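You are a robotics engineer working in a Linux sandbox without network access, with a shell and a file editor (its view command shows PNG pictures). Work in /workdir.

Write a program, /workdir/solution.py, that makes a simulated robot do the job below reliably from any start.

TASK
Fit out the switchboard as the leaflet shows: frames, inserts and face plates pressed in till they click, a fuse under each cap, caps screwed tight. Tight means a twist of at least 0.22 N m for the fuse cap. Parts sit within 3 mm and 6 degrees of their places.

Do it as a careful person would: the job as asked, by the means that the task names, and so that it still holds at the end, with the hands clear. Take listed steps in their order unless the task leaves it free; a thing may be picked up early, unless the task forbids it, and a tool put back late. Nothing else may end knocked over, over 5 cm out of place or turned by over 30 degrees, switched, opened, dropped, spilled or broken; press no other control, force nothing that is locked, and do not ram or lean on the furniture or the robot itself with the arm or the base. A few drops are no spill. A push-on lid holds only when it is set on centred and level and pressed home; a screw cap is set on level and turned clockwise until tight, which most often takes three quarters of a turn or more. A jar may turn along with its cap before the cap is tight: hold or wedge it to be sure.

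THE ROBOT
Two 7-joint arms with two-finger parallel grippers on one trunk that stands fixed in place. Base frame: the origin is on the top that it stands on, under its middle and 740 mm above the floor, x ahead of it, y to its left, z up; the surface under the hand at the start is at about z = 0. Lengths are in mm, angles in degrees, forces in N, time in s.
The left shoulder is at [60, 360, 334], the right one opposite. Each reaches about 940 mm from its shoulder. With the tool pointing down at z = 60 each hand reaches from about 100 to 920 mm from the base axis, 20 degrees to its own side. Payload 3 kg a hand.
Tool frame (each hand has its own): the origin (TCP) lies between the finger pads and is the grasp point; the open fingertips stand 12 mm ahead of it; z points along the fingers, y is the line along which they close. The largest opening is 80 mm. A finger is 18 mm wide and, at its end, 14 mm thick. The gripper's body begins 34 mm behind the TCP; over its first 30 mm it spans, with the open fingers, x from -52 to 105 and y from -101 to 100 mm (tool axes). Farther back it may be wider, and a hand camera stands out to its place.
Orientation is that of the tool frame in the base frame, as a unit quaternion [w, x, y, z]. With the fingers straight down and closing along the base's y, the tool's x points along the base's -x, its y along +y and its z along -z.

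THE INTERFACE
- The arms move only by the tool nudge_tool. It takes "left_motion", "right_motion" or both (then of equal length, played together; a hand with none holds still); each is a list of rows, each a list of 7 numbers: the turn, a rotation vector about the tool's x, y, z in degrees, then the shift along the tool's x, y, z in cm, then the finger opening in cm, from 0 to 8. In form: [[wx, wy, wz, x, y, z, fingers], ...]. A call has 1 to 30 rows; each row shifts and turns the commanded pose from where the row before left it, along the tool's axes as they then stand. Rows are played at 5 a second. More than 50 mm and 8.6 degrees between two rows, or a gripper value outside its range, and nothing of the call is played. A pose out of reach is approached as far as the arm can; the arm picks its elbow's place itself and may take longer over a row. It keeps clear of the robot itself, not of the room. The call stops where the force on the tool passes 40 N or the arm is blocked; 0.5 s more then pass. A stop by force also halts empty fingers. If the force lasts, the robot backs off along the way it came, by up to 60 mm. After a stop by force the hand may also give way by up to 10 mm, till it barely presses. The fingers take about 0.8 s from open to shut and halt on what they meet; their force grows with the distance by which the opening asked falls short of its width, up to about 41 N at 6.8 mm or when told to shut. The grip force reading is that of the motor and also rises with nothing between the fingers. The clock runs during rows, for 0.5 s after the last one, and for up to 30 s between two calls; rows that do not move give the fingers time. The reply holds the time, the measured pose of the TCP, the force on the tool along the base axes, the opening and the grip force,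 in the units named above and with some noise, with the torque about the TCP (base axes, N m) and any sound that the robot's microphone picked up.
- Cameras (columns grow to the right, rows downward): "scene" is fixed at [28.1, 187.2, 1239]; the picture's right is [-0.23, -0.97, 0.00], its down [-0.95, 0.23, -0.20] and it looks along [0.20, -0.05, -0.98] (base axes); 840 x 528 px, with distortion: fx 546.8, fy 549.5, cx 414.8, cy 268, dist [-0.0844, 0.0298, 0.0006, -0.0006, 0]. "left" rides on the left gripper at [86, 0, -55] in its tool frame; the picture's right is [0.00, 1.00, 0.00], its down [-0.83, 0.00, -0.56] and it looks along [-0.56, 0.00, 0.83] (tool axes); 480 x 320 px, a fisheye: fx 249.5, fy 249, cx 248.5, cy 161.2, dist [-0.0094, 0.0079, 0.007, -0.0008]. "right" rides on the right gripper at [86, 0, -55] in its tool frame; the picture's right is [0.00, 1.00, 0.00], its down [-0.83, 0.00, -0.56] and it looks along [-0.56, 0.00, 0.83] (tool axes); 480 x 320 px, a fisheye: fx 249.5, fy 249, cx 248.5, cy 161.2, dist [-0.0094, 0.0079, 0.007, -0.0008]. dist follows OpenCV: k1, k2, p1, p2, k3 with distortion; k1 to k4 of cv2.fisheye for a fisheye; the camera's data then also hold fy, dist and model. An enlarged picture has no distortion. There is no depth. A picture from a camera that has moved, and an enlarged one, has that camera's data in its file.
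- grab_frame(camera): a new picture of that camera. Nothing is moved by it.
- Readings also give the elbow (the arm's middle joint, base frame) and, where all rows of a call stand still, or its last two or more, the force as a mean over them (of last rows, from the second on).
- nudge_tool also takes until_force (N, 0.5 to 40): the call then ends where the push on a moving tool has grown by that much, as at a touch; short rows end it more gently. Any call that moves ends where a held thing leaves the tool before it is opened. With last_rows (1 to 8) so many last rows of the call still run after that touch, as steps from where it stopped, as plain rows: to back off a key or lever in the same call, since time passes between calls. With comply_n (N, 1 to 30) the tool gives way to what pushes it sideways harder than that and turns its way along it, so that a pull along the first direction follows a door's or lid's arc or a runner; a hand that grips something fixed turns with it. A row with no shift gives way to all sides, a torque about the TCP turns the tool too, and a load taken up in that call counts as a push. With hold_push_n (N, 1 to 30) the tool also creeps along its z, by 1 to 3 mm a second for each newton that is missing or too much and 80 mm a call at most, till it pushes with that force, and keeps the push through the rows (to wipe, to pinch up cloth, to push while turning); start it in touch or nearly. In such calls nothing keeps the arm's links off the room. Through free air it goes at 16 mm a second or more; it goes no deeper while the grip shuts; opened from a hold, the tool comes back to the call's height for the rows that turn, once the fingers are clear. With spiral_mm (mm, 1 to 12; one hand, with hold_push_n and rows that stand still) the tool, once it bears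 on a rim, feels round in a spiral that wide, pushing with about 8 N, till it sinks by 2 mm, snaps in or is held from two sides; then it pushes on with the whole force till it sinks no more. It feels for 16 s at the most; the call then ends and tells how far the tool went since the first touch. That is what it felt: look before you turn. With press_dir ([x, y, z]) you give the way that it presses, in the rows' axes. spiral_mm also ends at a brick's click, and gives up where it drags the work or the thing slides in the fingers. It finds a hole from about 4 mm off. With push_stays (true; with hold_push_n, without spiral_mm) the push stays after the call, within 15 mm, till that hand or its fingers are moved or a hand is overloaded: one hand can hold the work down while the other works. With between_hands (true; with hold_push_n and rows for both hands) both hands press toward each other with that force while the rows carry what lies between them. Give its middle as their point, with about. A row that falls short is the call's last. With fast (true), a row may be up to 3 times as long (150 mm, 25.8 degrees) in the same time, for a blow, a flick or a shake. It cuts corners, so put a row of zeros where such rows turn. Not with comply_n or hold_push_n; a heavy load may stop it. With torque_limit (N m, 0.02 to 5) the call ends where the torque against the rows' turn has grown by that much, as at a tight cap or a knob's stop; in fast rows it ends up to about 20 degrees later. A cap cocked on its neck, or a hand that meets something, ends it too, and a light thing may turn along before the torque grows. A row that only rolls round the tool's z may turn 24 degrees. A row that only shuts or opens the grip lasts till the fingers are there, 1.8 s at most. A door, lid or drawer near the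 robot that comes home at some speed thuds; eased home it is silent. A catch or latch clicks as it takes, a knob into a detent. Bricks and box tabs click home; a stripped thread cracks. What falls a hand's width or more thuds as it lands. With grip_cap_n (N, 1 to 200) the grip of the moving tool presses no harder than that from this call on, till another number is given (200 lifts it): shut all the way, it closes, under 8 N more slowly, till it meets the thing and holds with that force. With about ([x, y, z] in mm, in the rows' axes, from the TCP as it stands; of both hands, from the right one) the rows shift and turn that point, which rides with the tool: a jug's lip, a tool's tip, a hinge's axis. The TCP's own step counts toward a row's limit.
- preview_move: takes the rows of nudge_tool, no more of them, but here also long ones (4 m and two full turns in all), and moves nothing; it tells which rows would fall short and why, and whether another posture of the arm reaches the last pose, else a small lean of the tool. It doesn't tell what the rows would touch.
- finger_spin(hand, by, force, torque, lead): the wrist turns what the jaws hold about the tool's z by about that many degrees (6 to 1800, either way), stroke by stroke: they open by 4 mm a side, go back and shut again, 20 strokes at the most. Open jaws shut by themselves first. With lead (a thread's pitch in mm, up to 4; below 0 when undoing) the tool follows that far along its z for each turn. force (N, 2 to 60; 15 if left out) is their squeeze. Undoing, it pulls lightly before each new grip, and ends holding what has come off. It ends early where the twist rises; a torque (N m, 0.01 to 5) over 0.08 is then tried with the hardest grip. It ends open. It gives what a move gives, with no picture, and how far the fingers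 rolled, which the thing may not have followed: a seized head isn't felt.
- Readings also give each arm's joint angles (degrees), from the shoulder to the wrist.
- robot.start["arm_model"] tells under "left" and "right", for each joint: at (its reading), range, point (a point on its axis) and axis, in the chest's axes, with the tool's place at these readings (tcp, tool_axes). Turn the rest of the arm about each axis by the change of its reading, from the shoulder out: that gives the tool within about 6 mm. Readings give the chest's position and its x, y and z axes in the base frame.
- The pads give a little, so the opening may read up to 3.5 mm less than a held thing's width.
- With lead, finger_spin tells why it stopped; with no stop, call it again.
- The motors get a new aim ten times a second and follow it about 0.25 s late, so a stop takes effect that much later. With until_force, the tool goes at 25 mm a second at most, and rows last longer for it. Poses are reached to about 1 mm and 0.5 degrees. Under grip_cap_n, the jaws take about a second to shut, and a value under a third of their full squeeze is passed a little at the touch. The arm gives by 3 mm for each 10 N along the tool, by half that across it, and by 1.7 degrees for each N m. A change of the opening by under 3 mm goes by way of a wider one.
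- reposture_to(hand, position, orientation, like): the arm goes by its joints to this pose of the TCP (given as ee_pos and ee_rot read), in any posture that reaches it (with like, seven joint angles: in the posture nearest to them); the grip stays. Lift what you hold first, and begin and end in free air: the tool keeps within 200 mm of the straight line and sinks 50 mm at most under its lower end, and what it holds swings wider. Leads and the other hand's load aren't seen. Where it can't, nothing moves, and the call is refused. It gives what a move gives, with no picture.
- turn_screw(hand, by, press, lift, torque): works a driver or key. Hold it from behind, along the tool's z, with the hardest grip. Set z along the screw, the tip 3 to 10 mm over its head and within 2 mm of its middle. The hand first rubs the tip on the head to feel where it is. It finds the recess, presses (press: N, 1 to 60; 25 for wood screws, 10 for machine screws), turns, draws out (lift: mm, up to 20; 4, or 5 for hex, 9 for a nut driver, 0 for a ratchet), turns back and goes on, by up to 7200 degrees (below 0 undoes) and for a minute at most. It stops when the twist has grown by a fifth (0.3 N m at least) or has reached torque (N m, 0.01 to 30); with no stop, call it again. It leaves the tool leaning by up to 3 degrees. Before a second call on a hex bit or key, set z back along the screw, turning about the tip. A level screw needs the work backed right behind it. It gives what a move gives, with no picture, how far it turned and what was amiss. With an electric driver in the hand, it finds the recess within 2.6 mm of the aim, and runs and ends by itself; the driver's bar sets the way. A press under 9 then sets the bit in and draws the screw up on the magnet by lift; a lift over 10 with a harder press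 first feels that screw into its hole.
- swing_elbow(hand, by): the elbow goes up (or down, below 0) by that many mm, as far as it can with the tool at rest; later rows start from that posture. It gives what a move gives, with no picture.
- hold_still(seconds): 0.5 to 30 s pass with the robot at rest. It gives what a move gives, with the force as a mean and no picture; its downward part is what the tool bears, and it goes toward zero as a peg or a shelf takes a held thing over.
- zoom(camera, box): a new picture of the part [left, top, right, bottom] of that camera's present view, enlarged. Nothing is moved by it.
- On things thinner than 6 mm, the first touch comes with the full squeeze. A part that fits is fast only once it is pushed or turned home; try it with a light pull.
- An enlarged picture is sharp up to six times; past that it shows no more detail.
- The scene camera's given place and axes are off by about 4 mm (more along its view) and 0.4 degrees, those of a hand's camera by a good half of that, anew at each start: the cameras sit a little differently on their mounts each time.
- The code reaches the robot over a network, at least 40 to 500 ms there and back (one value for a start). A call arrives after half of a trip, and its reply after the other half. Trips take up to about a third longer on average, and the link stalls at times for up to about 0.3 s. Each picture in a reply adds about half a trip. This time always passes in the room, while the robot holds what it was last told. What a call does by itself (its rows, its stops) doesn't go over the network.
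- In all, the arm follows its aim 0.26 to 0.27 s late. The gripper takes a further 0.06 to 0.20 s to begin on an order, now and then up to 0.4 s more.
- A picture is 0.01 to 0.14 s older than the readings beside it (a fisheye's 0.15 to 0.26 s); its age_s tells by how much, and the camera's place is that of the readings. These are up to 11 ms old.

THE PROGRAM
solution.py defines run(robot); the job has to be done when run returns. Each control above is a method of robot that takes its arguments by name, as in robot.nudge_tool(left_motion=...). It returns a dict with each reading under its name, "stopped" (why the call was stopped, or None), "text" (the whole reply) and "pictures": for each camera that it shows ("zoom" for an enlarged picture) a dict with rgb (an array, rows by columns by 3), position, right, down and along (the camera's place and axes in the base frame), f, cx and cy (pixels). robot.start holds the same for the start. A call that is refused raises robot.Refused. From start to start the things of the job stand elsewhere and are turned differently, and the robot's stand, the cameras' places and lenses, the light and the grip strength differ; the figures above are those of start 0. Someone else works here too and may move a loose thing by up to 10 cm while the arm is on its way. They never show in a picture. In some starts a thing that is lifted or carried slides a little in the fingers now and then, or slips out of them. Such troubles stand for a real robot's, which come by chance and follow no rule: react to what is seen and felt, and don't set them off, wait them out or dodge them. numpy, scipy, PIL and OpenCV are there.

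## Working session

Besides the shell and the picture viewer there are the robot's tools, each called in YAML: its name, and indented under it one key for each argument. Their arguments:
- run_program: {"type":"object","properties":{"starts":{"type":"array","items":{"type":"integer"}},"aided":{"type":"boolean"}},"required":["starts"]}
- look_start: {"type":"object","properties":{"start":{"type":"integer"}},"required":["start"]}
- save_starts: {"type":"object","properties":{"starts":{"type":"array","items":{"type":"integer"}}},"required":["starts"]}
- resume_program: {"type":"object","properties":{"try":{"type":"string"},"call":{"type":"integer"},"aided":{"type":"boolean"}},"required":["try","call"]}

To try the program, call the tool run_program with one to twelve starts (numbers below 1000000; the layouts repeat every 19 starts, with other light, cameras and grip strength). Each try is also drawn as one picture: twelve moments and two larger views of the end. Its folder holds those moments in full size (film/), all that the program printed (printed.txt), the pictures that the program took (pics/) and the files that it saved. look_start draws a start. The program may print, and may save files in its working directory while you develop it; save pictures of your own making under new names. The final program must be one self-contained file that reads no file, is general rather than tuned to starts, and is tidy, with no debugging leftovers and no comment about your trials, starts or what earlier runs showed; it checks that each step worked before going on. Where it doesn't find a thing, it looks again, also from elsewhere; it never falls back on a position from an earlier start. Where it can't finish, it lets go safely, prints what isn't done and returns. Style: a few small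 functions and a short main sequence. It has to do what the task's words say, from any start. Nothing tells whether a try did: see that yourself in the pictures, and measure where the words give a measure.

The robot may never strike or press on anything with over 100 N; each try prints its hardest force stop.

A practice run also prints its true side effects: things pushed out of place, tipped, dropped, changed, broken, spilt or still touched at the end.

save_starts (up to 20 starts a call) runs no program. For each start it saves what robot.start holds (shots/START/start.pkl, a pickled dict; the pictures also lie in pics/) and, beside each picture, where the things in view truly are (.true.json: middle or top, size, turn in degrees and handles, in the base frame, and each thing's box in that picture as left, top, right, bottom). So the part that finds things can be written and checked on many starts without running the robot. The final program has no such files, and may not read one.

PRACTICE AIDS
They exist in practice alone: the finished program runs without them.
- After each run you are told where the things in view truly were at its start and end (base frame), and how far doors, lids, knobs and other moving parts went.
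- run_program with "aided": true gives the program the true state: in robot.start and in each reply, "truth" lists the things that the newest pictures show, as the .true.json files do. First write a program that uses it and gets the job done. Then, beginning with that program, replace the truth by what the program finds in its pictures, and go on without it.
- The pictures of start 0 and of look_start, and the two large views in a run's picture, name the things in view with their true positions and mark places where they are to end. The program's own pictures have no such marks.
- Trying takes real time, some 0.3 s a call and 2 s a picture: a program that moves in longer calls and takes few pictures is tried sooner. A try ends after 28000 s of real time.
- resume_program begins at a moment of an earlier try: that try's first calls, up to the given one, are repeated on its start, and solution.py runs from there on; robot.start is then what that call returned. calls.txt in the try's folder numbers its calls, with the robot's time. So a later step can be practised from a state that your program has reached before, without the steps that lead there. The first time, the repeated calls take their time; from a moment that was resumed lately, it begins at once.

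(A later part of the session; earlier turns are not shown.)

```bash
cd /workdir; dev/log 028_start1 130 322 | grep -E "STEP|found|grasp|set down" | head -14; echo; dev/log 028_start5 490 580 "  look|until_=5|until_=4"
```

```text
141 STEP socket [364.9 328.7 39.]
143 found socket [508.4 64.4 0. 0. 0. 52.2] score 0.80 [-0.31 -0.08 0.66 1.04 nan]
143 grasp left cost 20 w 23.3 35 STAGE z [0. 0. -1.] hover 55 [32. 23. 1. 130. -1. 27. -4.]
158 set down [440. 39.9 0.1 -0.2 0.2 90.1]
161 found socket [440.7 40.7 0. 0. 0. 90.] score 0.84 [-0.32 -0.12 0.58 1.64 0.03]
161 grasp left cost 21 w 23.3 35 STAGE z [0. 0. -1.] hover 55 [40. 19. 0. 138. -0. 23. 40.]
177 set down [439.7 40.4 0. -0.2 0.2 90.]
180 found socket [439.4 41.2 0. 0. 0. 90.] score 0.85 [-0.32 -0.12 0.58 1.64 -0.04]
180 grasp left cost 21 w 23.3 35 STAGE z [0. 0. -1.] hover 55 [40. 19. -0. 138. 0. 23. 40.]
196 set down [439.8 39.9 0.1 0.2 -0.2 89.8]
199 found socket [440.5 40.5 0. 0. 0. 90.] score 0.83 [-0.32 -0.12 0.58 1.64 -0.04]
199 grasp left cost 21 w 23.3 35 STAGE z [0. 0. -1.] hover 55 [40. 19. -0. 138. 0. 23. 40.]
215 set down [440.8 40. 0. -0.1 -0.3 89.8]
218 found socket [440.5 39.7 0. 0. 0. 90.] score 0.86 [-0.32 -0.12 0.58 1.64 -0.03]

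490 found plate [360. -72.6 0. 0. 0. 90.] score 0.89 [-0.31 -0.1 0.51 0.65 0.72]
490 grasp right cost 7 w 74 80 ready z [-0. 0. -1.] hover 55 [39. 12. 4. 153. -3. 15. -44.]
495 measure plate [0.94 -1.54 0. 0. 0. 1.15] sup 0.88
504 measure plate [0.67 -0.17 0. 0.04 -0.01 -0.18] sup 0.71
504 seat [0.64 -0.07 0.1 0.01 0.01 0.73] level 66.5
505 repost r rel [-0.7 0.8 8.4] F [0.5, -1.1, 0.5] w 73.6 
506 repost r rel [0.5 0.8 5.9] F [0.0, -1.0, 3.4] w 73.6 
507 nudge_ r spiral=3 rel [2.6 -0.5 3.2] F [-1.0, -0.1, -0.3] w 73.6 row 5: it sank and bears again, or went: [2.4, -0.9, -2.4]
508 nudge_ r until_=8 rel [2.2 -0.4 3.2] F [-0.6, 0.1, 0.0] w 73.6 row 4: F changed by as much as was
509 nudge_ r rel [2.1 -0.1 19.4] F [-0.6, -1.0, 0.0] w 73.6 
510 repost r rel [0.5 -0. 25.3] F [0.3, -0.5, -0.2] w 73.6 
511 measure plate [1.36 -0.25 0. 0.01 -0.03 0.17] sup 0.56
511 seat [0.38 0.06 0.03 0.04 0.01 0.87] level 66.4
512 repost r rel [-0. -0.5 8.4] F [-0.6, 0.4, -0.4] w 73.6 
513 repost r rel [0.2 -0.1 3.8] F [-0.2, -0.8, 0.3] w 73.6 
514 nudge_ r until_=8 rel [0.3 -0.1 3.7] F [0.3, -0.8, 0.5] w 73.6 row 4: F changed by as much as was
515 nudge_ r rel [-0.1 0.4 19.3] F [0.4, 0.7, -1.2] w 73.6 
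516 repost r rel [-0.1 0.6 25.5] F [0.1, 0.5, 0.0] w 73.6 
517 measure plate [1.46 0.05 0. 0. -0.03 0.17] sup 0.54
517 seat [0.32 0.15 0.04 0.04 0.01 0.75] level 66.4
518 repost r rel [-0.3 -0.1 8.7] F [0.1, -0.4, -0.8] w 73.6 
519 repost r rel [-0.1 -0.1 4.3] F [0.3, 0.4, -0.5] w 73.6 
520 nudge_ r until_=8 rel [-0.3 -0.2 3.6] F [0.1, 0.1, -0.5] w 73.6 row 5: F changed by as much as was
521 nudge_ r rel [-0.6 -0.7 18.4] F [0.7, -1.1, -1.6] w 73.6 
521 PRINT the plate does not go in; trying again
524 repost r rel [219.5 -562.8 2.5] F [-0.1, 0.3, -0.5] w 73.6 
525 measure plate [1.03 -0.21 0. 0. -0.01 0.23] sup 0.59
526 repost r rel [219.4 -563.9 -11.8] F [0.5, 0.0, 0.2] w 73.6 
528 nudge_ r until_=3 rel [219. -564.7 -49.6] F [-0.2, 0.4, -0.9] w 73.6 row 4: F changed by as much as was
529 nudge_ r rel [219.2 -564.2 -49.6] F [-0.8, 0.0, -0.4] w 80.0 
530 nudge_ r rel [218.7 -563.4 5.7] F [-0.1, 1.1, 0.3] w 80.0 
530 set down [559.5 -236.3 2.4 -0. 0. 90.]
533 found plate [433. 727. 0. 0. 0. 60.8] score 0.86 [-0.3 -0.1 0.66 0.7 nan]
533 grasp left cost 19 w 74 80 STAGE z [-0. 0. -1.] hover 55 [-35. 24. -9. 131. 9. 25. 10.]
535 measure plate [-1.05 1.47 -0. -0. 0. -0.3] sup 0.89
543 measure plate [1.36 0.03 0. -0.03 -0.04 0.05] sup 0.76
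546 nudge_ l until_=3 [319.8, -80.1, 14.7] F [1.4, 0.0, -0.2] w 73.6 row 8: F changed by as much as was
548 set down [319.8 -75.8 -0. -0.1 -0.1 -90.]
550 found plate [319.8 -73.8 0. 0. 0. 90.] score 0.89 [-0.31 -0.09 0.5 0.74 0.81]
550 grasp right cost 7 w 74 80 ready z [-0. 0. -1.] hover 55 [42. 9. 5. 158. -4. 13. -40.]
554 measure plate [0.44 -1.32 0. 0. -0. 1.14] sup 0.88
563 measure plate [0.15 -0.1 0. 0.01 0.06 -0.05] sup 0.68
563 seat [0.43 0.21 0.09 0.02 0.01 0.72] level 66.5
564 repost r rel [0.5 -0.2 8.4] F [0.1, 0.0, -0.1] w 73.4 
565 repost r rel [-0. 0.4 5.3] F [-0.8, -0.2, 3.7] w 73.4 
566 nudge_ r spiral=3 rel [-0.6 -0.6 -0.1] F [-0.6, 0.0, 0.5] w 73.4 row 5: it sank and bears again, or went: [-0.8, -1.2, -5.5]
567 nudge_ r until_=8 rel [-0.4 -0.1 -0.1] F [-0.8, -2.2, 5.8] w 73.4 
568 nudge_ r rel [-0.5 -0.2 -0.2] F [-0.6, -0.4, 0.4] w 80.0 
569 nudge_ r rel [-0.9 -0.5 11.9] F [-0.6, 0.2, 0.7] w 80.0 
570 nudge_ r rel [-0.7 -0.6 13.1] F [-0.5, -0.4, -0.3] w 51.9 
571 repost r rel [-0.5 -0.6 14.3] F [0.0, -0.4, 0.0] w 51.9 
572 nudge_ r until_=6 rel [-0.8 -0. 7.3] F [-0.8, 0.6, 0.9] w 51.9 row 8: F changed by as much as was
573 nudge_ r until_=15 rel [-0.7 0.1 7.2] F [-0.2, -0.1, 0.7] w 52.0 row 8: F changed by as much as was
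574 nudge_ r until_=30 rel [-0.2 1.4 7.1] F [-2.7, -8.2, 18.5] w 52.1 
574 PRINT the plate did not click; trying again
578 found plate [399.8 -235.5 0. 0. 0. 90.8] score 0.89 [-0.31 -0.08 0.65 0.64 0.57]
578 grasp right cost 4 w 74 80 ready z [-0. -0. -1.] hover 55 [17. 7. 3. 162. -2. 11. -70.]
```

```bash
cd /workdir; ls; ls dev dev/src runs | head -100; wc -l dev/src/*; cat dev/build
```

```text
dev
pics
resume.pkl
runs
shots
solution.py
start0
dev:
__pycache__
ba_board.py
ba_board2.py
ba_parts.py
build
cal2.npy
data.py
ex.py
exp
exphead.py
fit.py
fitshape.py
geo.py
kin.py
lib.py
log
mont.py
py
res
src
tail.py

dev/src:
a_geometry.py
b_things.py
c_kinematics.py
d_vision.py
e_room.py
f_arm.py
g_looking.py
h_handling.py
i_job.py

runs:
002_start2
003_start2
004_start2
005_start2
006_start2
007_start2
008_start14
009_start2
010_start2
011_start2
012_start2
013_start2
014_start22
014_start9
015_start19
015_start20
015_start21
015_start23
015_start24
015_start25
015_start26
015_start27
015_start29
016_start30
016_start31
016_start32
016_start33
016_start34
016_start35
016_start36
016_start37
017_start40
018_start40
019_start40
020_start40
021_start2
022_start2
023_start2
024_start2
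025_start2
026_start2
027_start2
028_start1
028_start5
028_start8
  153 dev/src/a_geometry.py
   77 dev/src/b_things.py
   79 dev/src/c_kinematics.py
  194 dev/src/d_vision.py
  121 dev/src/e_room.py
  188 dev/src/f_arm.py
  106 dev/src/g_looking.py
  167 dev/src/h_handling.py
  139 dev/src/i_job.py
 1224 total
#!/bin/bash
cd /workdir; cat dev/src/[a-i]_*.py > solution.py; [ "$1" = final ] || cat dev/tail.py >> solution.py; python -m pyflakes solution.py 2>/dev/null; python -c "import solution" && wc -l solution.py
```

```bash
cd /workdir; cat dev/src/a_geometry.py dev/src/b_things.py dev/src/c_kinematics.py
```

```text
"""Fits out the switchboard in the leaflet's order: frames, inserts, face plates, fuses, caps.

Every thing is a union of rounded prisms. The same shapes serve to find it in the hand cameras'
pictures, to measure how it sits in the fingers, and to keep the arms clear of it.
Lengths are in mm, angles in degrees, poses are 4 x 4 matrices in the base frame.
"""
from contextlib import suppress
from dataclasses import dataclass, field, replace
from functools import lru_cache
from itertools import product
from typing import NamedTuple

import cv2
import numpy as np
from scipy.optimize import least_squares
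from scipy.sparse.csgraph import shortest_path
from scipy.spatial.distance import cdist
from scipy.spatial.transform import Rotation

inv = np.linalg.inv


class Trouble(Exception):
    """A step did not work out."""


# ---------------------------------------------------------------- poses and shapes

def move(x=0., y=0., z=0., rx=0., ry=0., rz=0.):
    """The pose (or array of poses) with this shift and this rotation vector."""
    v = np.stack(np.broadcast_arrays(x, y, z, rx, ry, rz), -1)
    pose = np.tile(np.eye(4), (*v.shape[:-1], 1, 1))
    pose[..., :3, :3] = Rotation.from_rotvec(v[..., 3:], degrees=True).as_matrix()
    pose[..., :3, 3] = v[..., :3]
    return pose


def unmove(pose):
    return np.r_[pose[:3, 3], Rotation.from_matrix(pose[:3, :3]).as_rotvec(degrees=True)]


def apply(pose, points):
    return points @ pose[..., :3, :3].swapaxes(-1, -2) + pose[..., None, :3, 3]


def unit(v):
    return v / np.linalg.norm(v, axis=-1, keepdims=True)


def dot(a, b):
    return (a * b).sum(-1)


class Prism(NamedTuple):
    """An upright prism with rounded corners. A shape is a tuple of them, added or cut out from above in turn."""
    length: float
    width: float
    bottom: float
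    top: float
    radius: float = 0.
    x: float = 0.
    y: float = 0.
    hole: bool = False


def disc(diameter, bottom, top, **place):
    return Prism(diameter, diameter, bottom, top, diameter / 2, **place)


def depth(shape, points):
    """Signed distance from a shape to points in its frame."""
    total = np.full(points.shape[:-1], np.inf)
    for p in shape:
        a = abs(points[..., 0] - p.x) - p.length / 2 + p.radius
        b = abs(points[..., 1] - p.y) - p.width / 2 + p.radius
        side = np.hypot(a.clip(0), b.clip(0)) + np.maximum(a, b).clip(None, 0) - p.radius
        end = np.maximum(p.bottom - points[..., 2], -np.inf if p.hole else points[..., 2] - p.top)
        d = np.hypot(side.clip(0), end.clip(0)) + np.maximum(side, end).clip(None, 0)
        total = np.maximum(total, -d) if p.hole else np.minimum(total, d)
    return total


@lru_cache(None)
def outline(p, z, step=4.):
    """Points round a prism at height z, and the normals that point out of the material there."""
    rows = []
    a, b = p.length / 2 - p.radius, p.width / 2 - p.radius
    for s in (1, -1):
        rows += [(t, s * b, 0, s) for t in np.linspace(-a, a, int(2 * a / step) + 2)[1:-1]]
        rows += [(s * a, t, s, 0) for t in np.linspace(-b, b, int(2 * b / step) + 2)[1:-1]]
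    n = 4 * int(np.sqrt(p.radius) * 6 / step + 1)
    for t in (np.arange(n) + .5) * 2 * np.pi / n:
        rows.append((np.sign(np.cos(t)) * a, np.sign(np.sin(t)) * b, np.cos(t), np.sin(t)))
    x, y, nx, ny = np.array(rows).T
    normals = np.stack([nx, ny, 0 * nx], 1)
    return np.stack([x + p.x, y + p.y, 0 * x + z], 1) + p.radius * normals, -normals if p.hole else normals


def ring(x, y, radius, z=0):
    return apply(move(x, y, z), outline(disc(2 * radius, 0, 0), 0, 10)[0])


@lru_cache(None)
def cloud(shape):
    """Points that fill a shape closely enough to test it for collisions."""
    points = []
    for p in solids(shape):
        spread = lambda middle, size, step: middle + np.linspace(-.5, .5, int(size / step) + 2) * size
        grid = np.array(list(product(spread(p.x, p.length, 14), spread(p.y, p.width, 14),
                                     spread((p.top + p.bottom) / 2, p.top - p.bottom, 30))))
        points += [grid[depth([p], grid) < .01], outline(p, p.bottom, 14)[0], outline(p, p.top, 14)[0]]
    points = np.unique(np.vstack(points).round(1), axis=0)
    return points[depth(shape, points) < .2]


def solids(shape):
    return tuple(p for p in shape if not p.hole)


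@dataclass(eq=False)
class Thing:
    shape: tuple
    pose: np.ndarray = field(default_factory=move)

    @property
    def corners(self):
        return apply(self.pose, bounds(self.shape))

    @property
    def middle(self):
        return self.corners.mean(0)

    @property
    def points(self):
        return apply(self.pose, cloud(self.shape))

    def distance(self, points, reach=40.):
        """Distance to points in the base frame, counted no farther than reach."""
        corners = self.corners
        near = ((points > corners.min(0) - reach) & (points < corners.max(0) + reach)).all(-1)
        found = np.full(near.shape, reach)
        if near.any():
            found[near] = depth(self.shape, apply(inv(self.pose), points[near])).clip(None, reach)
        return found


@lru_cache(None)
def bounds(shape):
    low = np.min([(p.x - p.length / 2, p.y - p.width / 2, p.bottom) for p in solids(shape)], 0)
    high = np.max([(p.x + p.length / 2, p.y + p.width / 2, p.top) for p in solids(shape)], 0)
    return np.array(list(product(*zip(low, high))))


# ---------------------------------------------------------------- the things of the job

BOXES = (86, 0, -86)
SLOTS = (24.5, 0, -24.5)
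HOLDERS = ((38, -178.1), (-38, -178.1))
BOARD = (Prism(155.6, 352.5, 0, 12, 3, y=-45.7),
         *(p for y in BOXES for p in (
             Prism(116, 72, 12, 52.1, 8, y=y), Prism(110, 65.6, 15, 52.1, 5, y=y, hole=True),
             *(Prism(14, 13, 12, 52.1, 2, x, y) for x in (48.5, -48.5)),
             *(disc(5.7, 40, 52.1, x=x, y=y, hole=True) for x in (48, -48)))),
         *(p for x, y in HOLDERS for p in (
             Prism(44, 44, 12, 34, 4, x, y), disc(23, 34, 46, x=x, y=y), disc(12.6, 24, 46, x=x, y=y, hole=True))),
         *(Prism(22, 22, 0, 3, y=y) for y in (141.3, -232.7)))
LEAFLET = tuple(Prism(200 - 11 * k, 425, 0, 20 * k + 20, x=5.5 * k) for k in range(14))
MAST = (disc(112, 0, 70, x=-6), Prism(205, 58, 55, 104, 8, x=-25), Prism(80, 60, 104, 800, 30, x=-22),
        Prism(220, 220, 800, 1000, 30, x=-100))
ARM_FOOT = (Prism(222, 192, 0, 25, 60, x=-38), Prism(200, 150, 25, 100, 65, x=-30), disc(126, 100, 190))
WALL = (Prism(200, 4000, 0, 2000, x=100),)

SHAPES = {
    'frame': (Prism(108, 56, 8, 11, 6), Prism(78, 56, 0, 8), *(Prism(78, 4, 11, 14, y=y) for y in (26, -26)),
              *(Prism(20.7, 40.7, -1, 11, x=x, hole=True) for x in SLOTS)),
    'insert': (Prism(23.3, 45, 16, 25, 1.5), Prism(19.6, 39.6, 0, 16)),
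    'plate': (Prism(120, 74, 0, 9, 7), Prism(73.2, 46, -1, 9, hole=True)),
    'fuse': (disc(12, 0, 36),),
    'cap': (disc(34, 0, 30),),
    'stand': (Prism(84, 36, 0, 20, 2), *(disc(13, 4, 20, x=x, hole=True) for x in (22, -22)))}


class Rest(NamedTuple):
    """A way in which a part can rest on the table: its pose over the footprint that pictures then show."""
    kind: str
    footprint: tuple
    pose: np.ndarray = move()


RESTS = (Rest('frame', SHAPES['frame'][:1] + SHAPES['frame'][4:]), Rest('plate', SHAPES['plate']),
         Rest('insert', SHAPES['insert'][:1]), Rest('cap', (disc(34, 8, 30),)), Rest('fuse', (disc(12, 14, 28),)),
         Rest('fuse', (Prism(32, 12, 4, 8),), move(-18, 0, 6, ry=90)), Rest('stand', (Prism(84, 36, 14, 20),)))


class Colour(NamedTuple):
    """A part's top beside the table's, then how dark a socket's holes and (if close enough) a switch's groove are."""
    strength: float = 0.
    hue: float = 0.
    light: float = np.inf
    holes: float = 0.
    groove: float = None

    def merge(self, other):
        """Of two looks at a part, the darker one has less glare."""
        darker = min(self, other, key=lambda colour: colour.light)
        return darker._replace(groove=self.groove if other.groove is None else other.groove)


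@dataclass(eq=False)
class Part(Thing):
    kind: str = ''
    score: float = 0.
    colour: Colour = Colour()

    @property
    def name(self):
        strength, hue, light, holes, groove = self.colour
        if self.kind == 'frame':
            return 'green frame' if hue < -.28 else 'grey frame' if light > 0 else 'black frame'
        if self.kind == 'insert':
            grooved = light > -.3 if groove is None else groove > .15
            return ('pilot lamp' if hue > .3 else 'bell push' if strength > -.12 else 'socket' if holes > .2
                    else 'switch' if grooved else 'blank')
        return self.kind

    @property
    def round(self):
        return self.kind in ('fuse', 'cap')


# ---------------------------------------------------------------- the arms' kinematics

LOW = np.array([-164, -99, -164, 6, -164, -33, -209.])
HIGH = np.array([164, 99, 164, 172.5, 164, 179, 119.])
EASY = np.array([15, 0, 0, 130, 0, 55, -45.])
PARKED = np.array([0, -20, 0, 100, 0, 85, 0.])
LINKS = [(0, 334, 0), (0, 0, -90), (0, 316, 90), (82.5, 0, 90), (-82.5, 384, -90), (0, 0, 90), (88, 0, 90)]
MIRROR = {'right': np.eye(4), 'left': np.diag([1., -1, 1, 1])}
FOOT = np.array([60, -360, 0.])
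TIP = 12.3
DOWN = move(rx=180)
CAMERA = move(86, 0, -55, ry=-34.2) @ move(rz=90)
# Balls that wrap the links: link, centre in its frame, radius. The first seven are shoulder and upper arm.
BALLS = np.array([
    (0, 0, 0, -130, 62), (0, 0, 0, -65, 68), (0, 0, 70, 0, 64), (0, 0, -70, 0, 64),
    (1, 0, -70, 0, 66), (1, 0, -135, 0, 62), (1, 0, -200, 0, 62),
    (2, 0, 0, -70, 62), (3, 0, 0, 55, 60), (3, 0, 0, -55, 60), (3, -75, 55, 0, 62), (3, -82, 115, 0, 62),
    (4, 0, 0, -210, 62), (4, 0, 50, -150, 50), (4, 0, -50, -150, 50), (4, 0, 75, -80, 42), (4, 0, -75, -80, 42),
    (4, 0, 70, 0, 58), (4, 0, -70, 0, 58), (5, 0, 0, 0, 60), (5, 88, 35, 0, 54), (5, 88, -10, 0, 54),
    (6, 0, 0, 70, 52), (6, 0, 60, 75, 32), (6, 0, -60, 75, 32)])


def forward(side, q):
    """The tool's pose and the centres of the links' balls, for one or many sets of joint readings."""
    angles = np.radians(q * [1, 1, 1, -1, 1, -1, 1] + [0, 0, 0, 0, 0, 180, 0])
    pose, frames = move(*FOOT), []
    for (a, d, twist), angle in zip(LINKS, np.degrees(np.moveaxis(angles, -1, 0))):
        pose = pose @ move(a, rx=twist) @ move(z=d, rz=angle)
        frames.append(MIRROR[side] @ pose)
    frames = np.stack(frames, -3)
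    balls = apply(frames[..., BALLS[:, 0], :, :], BALLS[:, None, 1:4])[..., 0, :]
    return frames[..., 6, :, :] @ move(z=207, rz=180) @ MIRROR[side], balls


def postures(side, tool):
    """All joint readings that give this tool pose, with the last joint in steps of 1.5 degrees."""
    tool = MIRROR[side] @ tool @ MIRROR[side]
    q7, bend, flip = (g.ravel() for g in np.meshgrid(np.radians(np.arange(LOW[6], HIGH[6], 1.5)), [1, -1], [1, -1]))
    mix = lambda a, u, b, v: a[:, None] * u + b[:, None] * v
    turn = lambda u, v, axis: np.arctan2(dot(np.cross(u, v), axis), dot(u, v))
    z7, x6 = tool[:3, 2], mix(-np.cos(q7), tool[:3, 0], np.sin(q7), tool[:3, 1])
    wrist = tool[:3, 3] - 207 * z7 - 88 * x6 - FOOT - [0, 0, 334]
    upper, fore = np.hypot(316, 82.5), np.hypot(384, 82.5)
    with np.errstate(invalid='ignore'):
        q4 = (np.arctan2(82.5, 316) + np.arctan2(82.5, 384)
              + np.arccos((dot(wrist, wrist) - upper ** 2 - fore ** 2) / (2 * upper * fore)))
        along, a, b = 384 + 316 * np.cos(q4) + 82.5 * np.sin(q4), dot(wrist, x6), wrist @ z7
        q6 = np.arctan2(a, b) + bend * np.arccos(along / np.hypot(a, b))
    z5 = mix(np.sin(q6), x6, np.cos(q6), z7)
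    x4 = unit(along[:, None] * z5 - wrist)
    z3, x3 = mix(-np.sin(q4), x4, np.cos(q4), z5), mix(np.cos(q4), x4, np.sin(q4), z5)
    q1, q2 = np.arctan2(flip * z3[:, 1], flip * z3[:, 0]), flip * np.arccos(z3[:, 2].clip(-1, 1))
    q3 = turn(np.stack([np.cos(q1) * np.cos(q2), np.sin(q1) * np.cos(q2), -np.sin(q2)], 1), x3, z3)
    q5 = turn(x4, mix(-np.cos(q6), x6, np.sin(q6), z7), z5)
    q = np.degrees(np.stack([q1, q2, q3, q4, q5, (q6 + np.pi / 2) % (2 * np.pi) - np.pi / 2, q7], 1))
    return q[((q > LOW + 2) & (q < HIGH - 2)).all(1)]


def strain(q):
    """How awkward a posture is: far from an easy one, or near the joints' limits."""
    room = np.minimum(q - LOW, HIGH - q)
    return (((q - EASY) * [.4, .3, .8, .3, 1, .3, .25]) ** 2 + 12 * (18 - room).clip(0) ** 2).sum(-1) / 1000


def nearest(side, tool, like):
    """The posture for this tool pose that is nearest to a given one, or None if all are far from it."""
    q = postures(side, tool)
    change = np.linalg.norm(q - like, axis=1)
    return q[change.argmin()] if len(q) and change.min() < 60 else None


@lru_cache(None)
def hand(opening):
    """The gripper's shape in the tool frame; the finger tips come first."""
    tips = [Prism(18, 14, -9, TIP, y=s * (opening / 2 + 7)) for s in (1, -1)]
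    roots = [Prism(21, 26, -34, -9, y=s * (opening / 2 + 13)) for s in (1, -1)]
    return (*tips, *roots, Prism(58, 208, -107, -33, 16), Prism(30, 56, -87, -45, x=-45), Prism(84, 46, -95, -40, x=69))
```

```bash
cd /workdir; cat dev/src/d_vision.py dev/src/e_room.py
```

```text
# ---------------------------------------------------------------- finding things by their footprints

class Picture:
    """An enlarged (distortion-free) picture. fix is the camera's offset from where it is said to be."""

    def __init__(self, data, fix, fingers, wood=None):
        self.said = move(*data['position'])
        self.said[:3, :3] = Rotation.from_matrix(np.stack([data['right'], data['down'], data['along']], 1)).as_matrix()
        self.fix, self.fingers = fix, fingers
        self.focal, self.centre = data['f'], np.array([data['cx'], data['cy']]) - .5
        self.rgb = cv2.GaussianBlur(data['rgb'].astype(np.float32), (0, 0), .8)
        self.shade = np.sqrt(self.rgb) * 16
        r, g, b = np.moveaxis(np.log(self.rgb + 8), -1, 0)
        tint = np.stack([r - g, g - b], -1)
        if wood is None:
            middle = self.plan(tint, np.arange(200, 600, 4.), np.arange(-400, 400, 4.), 0)
            wood = np.median(middle[(middle > [.03, .2]).all(-1)], 0)
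        alike = np.linalg.norm(tint - wood, axis=-1) < .07
        self.wood = np.median(tint[alike], 0) if alike.mean() > .1 else wood
        red, yellow = unit(self.wood)
        strength, hue = (tint - self.wood) @ [red, yellow], (tint - self.wood) @ [yellow, -red]
        odd = np.hypot(hue / np.where(hue > 0, .1, .22), strength / np.where(strength < 0, .16, .3))
        light, weight = (r + g + b) / 3, (odd < .7) + np.float32(1e-4)
        bright = (light - cv2.blur(light * weight, (161, 161)) / cv2.blur(weight, (161, 161))).clip(0)
        odd = np.hypot(odd / (cv2.dilate(odd, np.ones((7, 7))) / 2.5).clip(1), bright / .42)
        self.colour = np.stack([strength, hue, light], -1).astype(np.float32)
        self.table = (2.5 - 2 * odd).clip(0, 1).astype(np.float32)
        self.red = ((hue - .03) / .04).clip(0, 1).astype(np.float32)
        self.blue = ((-.5 - strength) * 8 + .5).clip(0, 1).astype(np.float32)
        self.slopes = lru_cache(None)(self.slopes)

    def slopes(self, sigma):
        """The products of the picture's slopes (xx, xy, yy) at this blur."""
        gx, gy = np.gradient(cv2.GaussianBlur(self.shade, (0, 0), sigma) * (sigma + 1), axis=(1, 0))
        return np.stack([dot(gx, gx), dot(gx, gy), dot(gy, gy)], -1)

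    @property
    def pose(self):
        return self.said @ self.fix

    def project(self, points):
        ray = apply(inv(self.pose), points)
        return ray[..., :2] / ray[..., 2:].clip(1) * self.focal + self.centre

    def holds(self, points):
        pixels = self.project(points)
        return ((pixels > 6) & (pixels < np.array(self.rgb.shape[1::-1]) - 7)).all(-1)

    @staticmethod
    def sample(image, pixels):
        pixels = pixels.astype(np.float32)
        return cv2.remap(image, pixels[..., 0], pixels[..., 1], cv2.INTER_LINEAR)

    def at(self, image, points):
        return self.sample(image, self.project(points)[None])[0] if points.ndim == 2 else self.sample(image, self.project(points))

    def plan(self, image, x, y, z):
        """An image of this picture laid out on the level z, with x down its rows and y along them."""
        return self.at(image, np.stack(np.broadcast_arrays(x[:, None], y, z), -1))


@lru_cache(None)
def stencil(footprint, step, yaw, rim):
    """Weights that give the mean of a plan round a footprint less its mean on it."""
    half = int((np.linalg.norm(bounds(footprint)[:, :2], axis=1).max() + rim + 2 * step) / step)
    ticks = np.arange(-half, half + 1) * step
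    points = np.stack(np.broadcast_arrays(ticks[:, None], ticks, 0.), -1)
    tall, points = [p._replace(bottom=-999, top=999) for p in footprint], apply(move(rz=-yaw), points)
    inside, away = (-depth(tall, points) / step + .2).clip(0, 1), depth(tall[:1], points) - 1.5
    around = (away / step + .5).clip(0, 1) * ((rim - away) / step + .5).clip(0, 1)
    return (around / around.sum() - inside / inside.sum()).astype(np.float32)


def match_footprint(footprint, bare, x, y, yaws, least=.5, rim=5):
    """Poses where a footprint is covered and bare table lies round it, as (score, pose), best first."""
    best, turn = np.zeros_like(bare), np.zeros_like(bare)
    for yaw in yaws:
        score = cv2.filter2D(bare, -1, stencil(footprint, round(x[1] - x[0]), yaw, rim))
        turn[score > best] = yaw
        best = np.maximum(best, score)
    peaks = np.argwhere((best == cv2.dilate(best, np.ones((11, 11)))) & (best > least))
    return sorted(((best[i, j], move(x[i], y[j], rz=turn[i, j])) for i, j in peaks), key=lambda m: -m[0])


# ---------------------------------------------------------------- measuring things by their edges

@lru_cache(None)
def rims(shape):
    """Points on a shape's level edges, their directions, and a point of free air beside each."""
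    found = []
    for p in shape:
        step = np.clip(min(p.length, p.width) / 14, 1.5, 4)
        for z, inward in ((p.top, -.5), (p.bottom, .5))[:1 if p.hole else 2]:
            points, normals = outline(p, z, step)
            free = lambda out, up: depth(shape, points + out * normals + [0, 0, up]) > 0
            flush = free(.5, -inward) & ~free(-.5, -inward)
            real = free(.5, inward) & ~free(-.5, inward) & ~flush
            found.append(np.stack([points, np.cross(normals, [0, 0, 1]), points + .3 * normals + [0, 0, .3]])[:, real])
    return np.concatenate(found, 1)


def flanks(shape, eye):
    """The same for the upright edges that bound each prism as it is seen from the eye."""
    found = []
    for p in solids(shape):
        points, normals = outline(p, 0, .3)
        ray, middle = unit(points[:, :2] - eye[:2]), [p.x, p.y] - eye[:2]
        bearing = ray[:, 0] * middle[1] - ray[:, 1] * middle[0]
        if depth([p._replace(bottom=-999, top=999)], eye) > 0:
            for k, z in product((bearing.argmin(), bearing.argmax()), np.arange(p.bottom + 2, p.top - 1, 2)):
                found.append([points[k] + [0, 0, z], [0, 0, 1], points[k] + .3 * normals[k] + [0, 0, z]])
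    return np.reshape(found, (-1, 3, 3)).swapaxes(0, 1)


class Sight:
    """The edges of a thing that a picture can show, with other things in the way."""

    def __init__(self, picture, thing, others=()):
        eye = picture.pose[:3, 3]
        points, ways, air = np.concatenate([rims(thing.shape), flanks(thing.shape, unmove(inv(thing.pose) @ picture.pose)[:3])], 1)
        pixels, shown = picture.project(apply(thing.pose, points)), picture.holds(apply(thing.pose, points))
        air = apply(thing.pose, air[shown])[:, None]
        rays = air + unit(eye - air) * np.geomspace(1, 130, 50)[:, None]
        shown[shown] = np.min([t.distance(rays, 3.).min(1) for t in (thing, picture.fingers, *others)], 0) > .05
        self.picture, self.points = picture, points[shown]
        self.along = unit(picture.project(apply(thing.pose, points + .1 * ways)) - pixels)[shown]
        self.across = self.along[:, ::-1] * [1, -1]
        self.scale = picture.focal / np.median(apply(inv(picture.pose) @ thing.pose, self.points)[:, 2]) if shown.any() else 1.

    def pixels(self, poses):
        return self.picture.project(apply(poses, self.points))

    def support(self, poses, blur):
        """How much of the edges the picture bears out (0 to 1), with the thing at each of these poses."""
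        some = slice(None, None, len(self.points) // 160 + 1)
        slopes = self.picture.slopes(max(round(blur * self.scale * 2) / 2, .5))
        xx, xy, yy = np.moveaxis(self.picture.at(slopes, apply(poses, self.points[some])), -1, 0)
        nx, ny = self.across[some].T.astype(np.float32)
        across = np.sqrt((xx * nx * nx + 2 * xy * nx * ny + yy * ny * ny).clip(0))
        return (across / (np.sqrt(xx + yy) + 6) * across / np.sqrt(xx + yy + 1e-6)).mean(-1)

    def match(self, pose, reach):
        """For each edge point the nearest clear edge within reach, in pixels, and its weight."""
        pixels, span = self.pixels(pose), max(2., reach * self.scale)
        ticks = np.arange(-np.ceil(span) - 1, np.ceil(span) + 1.1, .5)
        lines = pixels[:, None] + ticks[:, None] * self.across[:, None]
        profile = sum(self.picture.sample(self.picture.shade, lines + k * self.along[:, None]) for k in (-2, 0, 2)) / 3
        slope, ticks = np.linalg.norm(profile[:, 2:] - profile[:, :-2], axis=2), ticks[2:-2]
        before, here, after = slope[:, :-2], slope[:, 1:-1], slope[:, 2:]
        merit = np.sqrt(here) * (here >= np.maximum(before, after)) * np.exp(-(ticks / span) ** 2)
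        best = np.arange(len(pixels)), merit.argmax(1)
        a, b, c = before[best], here[best], after[best]
        offset = ticks[best[1]] + .25 * ((a - c) / np.minimum(a - 2 * b + c, -1e-6)).clip(-1, 1)
        return pixels + offset[:, None] * self.across, (merit[best] > 0) * np.minimum(1, b / 10)


def search(sight, pose, pivot, span, step):
    """The best pose on a grid that reaches span (shifts, then turns, about the pivot's axes) to both sides."""
    local = inv(pivot) @ pose
    size = np.linalg.norm(apply(local, sight.points), axis=1).max()
    steps = [step] * 3 + [np.degrees(step / size)] * 3
    axes = [np.linspace(-s, s, 2 * int(np.ceil(s / d)) + 1) if s >= 1 else [0] for s, d in zip(span, steps)]
    poses = pivot @ move(*np.array(list(product(*axes))).T) @ local
    return poses[sight.support(poses, step / 2).argmax()]


def settle(sights, poses, pivot, spread):
    """The move of things as a group, expected within spread about the pivot, that lays their edges on the picture's."""
    x, motion = np.zeros(6), lambda x: pivot @ move(*x) @ inv(pivot)
    for reach in (1.5, 1., .6, .6):
        matches = [sight.match(motion(x) @ pose, reach) for sight, pose in zip(sights, poses)]

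        def misses(x):
            return np.concatenate([dot(s.pixels(motion(x) @ pose) - pixels, s.across) / s.scale * weight / (reach / 3)
                                   for s, pose, (pixels, weight) in zip(sights, poses, matches)])

        for _ in range(3):
            miss = misses(x)
            slopes = np.array([(misses(x + d) - miss) / 1e-3 for d in np.eye(6) * 1e-3])
            trust, pull = .2 / (1 + miss ** 2), 1 / np.square(spread).clip(1e-4)
            x = x - np.linalg.solve(slopes * trust @ slopes.T + np.diag(pull), slopes @ (trust * miss) + pull * x)
    return motion(x)


def measure(picture, thing, others, pivot, span):
    """Where a thing is, within span of where it was thought to be, and how well the picture bears that out."""
    pose, span = thing.pose, np.array(span)
    for step, limit in ((np.clip(span[0] / 4, .8, 2), span), (.8, np.minimum(span, 2.4))):
        sight = Sight(picture, Thing(thing.shape, pose), others)
        if len(sight.points) < 12:
            return thing.pose, 0.
        pose = search(sight, pose, pivot, limit, step)
    pose = settle([sight], [pose], pivot, np.minimum(span, 2)) @ pose
    return pose, sight.support(pose[None], .3)[0]
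# ---------------------------------------------------------------- keeping track of the room

def overlap(a, b):
    """Whether two things stand over the same bit of table."""
    sunk = lambda a, b: Thing(solids(b.shape), b.pose).distance(a.points * [1, 1, 0] + [0, 0, 5]).min()
    return np.linalg.norm(a.middle - b.middle) < 140 and min(sunk(a, b), sunk(b, a)) < -2


def colour_of(picture, part):
    face = bounds(part.shape)[-1] * {'frame': (.85, .5, .8), 'plate': (.8, .5, 1)}.get(part.kind, (.5, .7, 1))
    on_top = lambda xs, ys: picture.at(picture.colour, apply(part.pose, np.array(list(product(xs, ys, face[2:])))))
    strength, hue, light = np.median(on_top(face[0] * np.array([1, -1]), face[1] * np.array([1, .8, -.8, -1])), 0)
    holes, groove = on_top([0], np.r_[-12:-6, 7:13])[:, 2].mean(), on_top([0], np.arange(-2, 2, .2))[:, 2].min()
    around = np.vstack([ring(*part.middle[:2], np.hypot(*face[:2]) + away) for away in (25, 35, 45)])
    around = around[picture.at(picture.table, around) > .8]
    wood = np.median(picture.at(picture.colour, around)[:, 2]) if len(around) > 5 else -np.inf
    close = np.linalg.norm(picture.pose[:3, 3] - part.middle) < picture.focal / 2.5
    return Colour(strength, hue, light - wood, light - holes, light - groove if close else None)


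def spot(picture, x, y, reach):
    """All that has the footprint of a part within reach of a point of the table."""
    for rest in RESTS:
        face = rest.footprint[0]
        bare = 1 - picture.red if rest.kind == 'stand' else np.maximum(picture.table, picture.blue)
        step = int(np.clip(min(face.length, face.width) / 8, 2, 4))
        ticks = np.arange(-reach - face.length, reach + face.length, step)
        plan = np.maximum(*(picture.plan(bare, x + ticks, y + ticks, z) for z in (face.bottom, face.top)))
        yaws = (0,) if face.length == 2 * face.radius else range(0, 180, 10 if face.length > 60 else 15)
        for score, pose in match_footprint(rest.footprint, plan, x + ticks, y + ticks, yaws):
            if abs(pose[:2, 3] - [x, y]).max() < reach:
                yield Part(SHAPES[rest.kind], pose @ rest.pose, rest.kind, score)


def slack(part, shift, turn):
    """The pivot and the span for measuring a part that rests on the table."""
    return move(*part.middle), (shift, shift, 0, 0, 0, 0 if part.round and part.pose[2, 2] > .9 else turn)


def confirm(picture, part, screens):
    """Check a footprint against the picture's edges and take its colour; False if it is hidden or no part."""
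    rays = np.linspace(part.corners, picture.pose[:3, 3], 150)
    if (not picture.holds(part.corners).all() or picture.fingers.distance(rays).min() < 0
            or any(screen.distance(rays.mean(1)).min() < 2 for screen in screens)):
        return False
    sight = Sight(picture, part)
    part.pose = search(sight, part.pose, *slack(part, 4, 9), 1.)
    part.score *= sight.support(part.pose[None], .5)[0]
    part.colour = colour_of(picture, part)
    return part.score > .35 and (part.kind != 'fuse' or part.colour.light > -.3)


class Room:
    """All that stands on and round the table. Hands travel above the level floor.

    trail lists the places where parts were last had or seen, mishaps the tool poses of grasps that failed.
    """

    def __init__(self):
        self.fixed = [Thing(MAST), *(Thing(ARM_FOOT, MIRROR[side] @ move(*FOOT)) for side in MIRROR)]
        self.loose, self.fitted, self.board, self.table, self.floor = [], [], None, None, LEAFLET[-1].top
        self.trail, self.mishaps = [], []

    def __iter__(self):
        return iter(self.fixed + self.fitted + self.loose)

    def find_table(self, pictures):
        """Find the table's corners; walls may stand behind its far edge and beside its left one."""
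        x, y = np.arange(-100, 1100, 5.), np.arange(-1200, 1200, 5.)
        top = np.max([p.plan(p.table, x, y, 0) for p in pictures], 0) > .5
        rows, columns = np.nonzero(cv2.morphologyEx(top.astype(np.uint8), cv2.MORPH_OPEN, np.ones((11, 11))))
        if len(rows) < top.size / 8:
            raise Trouble('the table is not to be seen')
        self.table = np.array([[x[0], y[columns.min()]], [x[rows.max()], y[columns.max()]]])
        far, left = self.table[1] + 20
        self.fixed += [Thing(WALL, move(far)), Thing(WALL, move(0, left, rz=90))]

    def find_furniture(self, pictures):
        """Find the board and the leaflet; False if the pictures do not show both."""
        x, y = (np.arange(low, high, 4.) for low, high in self.table.T)
        blue = np.max([p.plan(p.blue, x, y, 12) for p in pictures], 0)
        bare = np.max([p.plan(p.table, x, y, 3) for p in pictures], 0)
        base = (BOARD[0], *(p._replace(hole=True) for p in solids(BOARD) if p.bottom == 12))
        boards = match_footprint(base, 1 - blue, x, y, range(0, 360, 3), .3, 12)
        leaflets = match_footprint(LEAFLET[:1], bare, x, y, range(-44, 45, 2), .3, 20)
        if boards and leaflets:
            board = Thing(BOARD, boards[0][1])
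            picture = max(pictures, key=lambda p: len(Sight(p, board).points))
            board.pose = measure(picture, board, (), board.pose, (12, 16, 0, 0, 0, 2))[0]
            self.board, self.floor = board, SHAPES['cap'][0].top
            self.fixed += [board, Thing(tuple(p._replace(length=p.length + 12, width=p.width + 12) for p in LEAFLET), leaflets[0][1])]
        return self.board is not None

    def has_place_for(self, part):
        foot = part.middle * [1, 1, 0]
        return (((foot[:2] > self.table[0]) & (foot[:2] < self.table[1])).all()
                and min(thing.distance(foot) for thing in self.fixed) > 2)

    def update(self, picture, x, y, reach):
        """Note the loose parts that a picture shows round a point, forget those that are gone, and return the former."""
        self.loose = [p for p in self.loose if picture.at(picture.table, p.points).mean() < .9 or p.kind == 'stand']
        seen = []
        for part in filter(self.has_place_for, spot(picture, x, y, reach)):
            if confirm(picture, part, [p for p in seen if part.kind == 'fuse' != p.kind and p.score > .45]):
                seen.append(part)
        rank = lambda part: part.score + bounds(part.shape)[-1, 1] / 100
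        for part in sorted(seen, key=rank, reverse=True):
            rivals = [p for p in self.loose if overlap(p, part)]
            for twin in (p for p in rivals if p.kind == part.kind and np.linalg.norm(p.middle - part.middle) < 8):
                twin.colour = part.colour = twin.colour.merge(part.colour)
            if all(rank(part) > rank(p) - .2 * (p.kind == part.kind and p not in seen) for p in rivals):
                self.loose = [p for p in self.loose if p not in rivals] + [part]
        return [part for part in seen if part in self.loose]

    def gap(self, thing):
        """Least distance between a thing and all in the room."""
        points = thing.points
        return min(*(other.distance(points, 20.).min() for other in self),
                   *(thing.distance(part.points, 20.).min() for part in self.fitted + self.loose))
```

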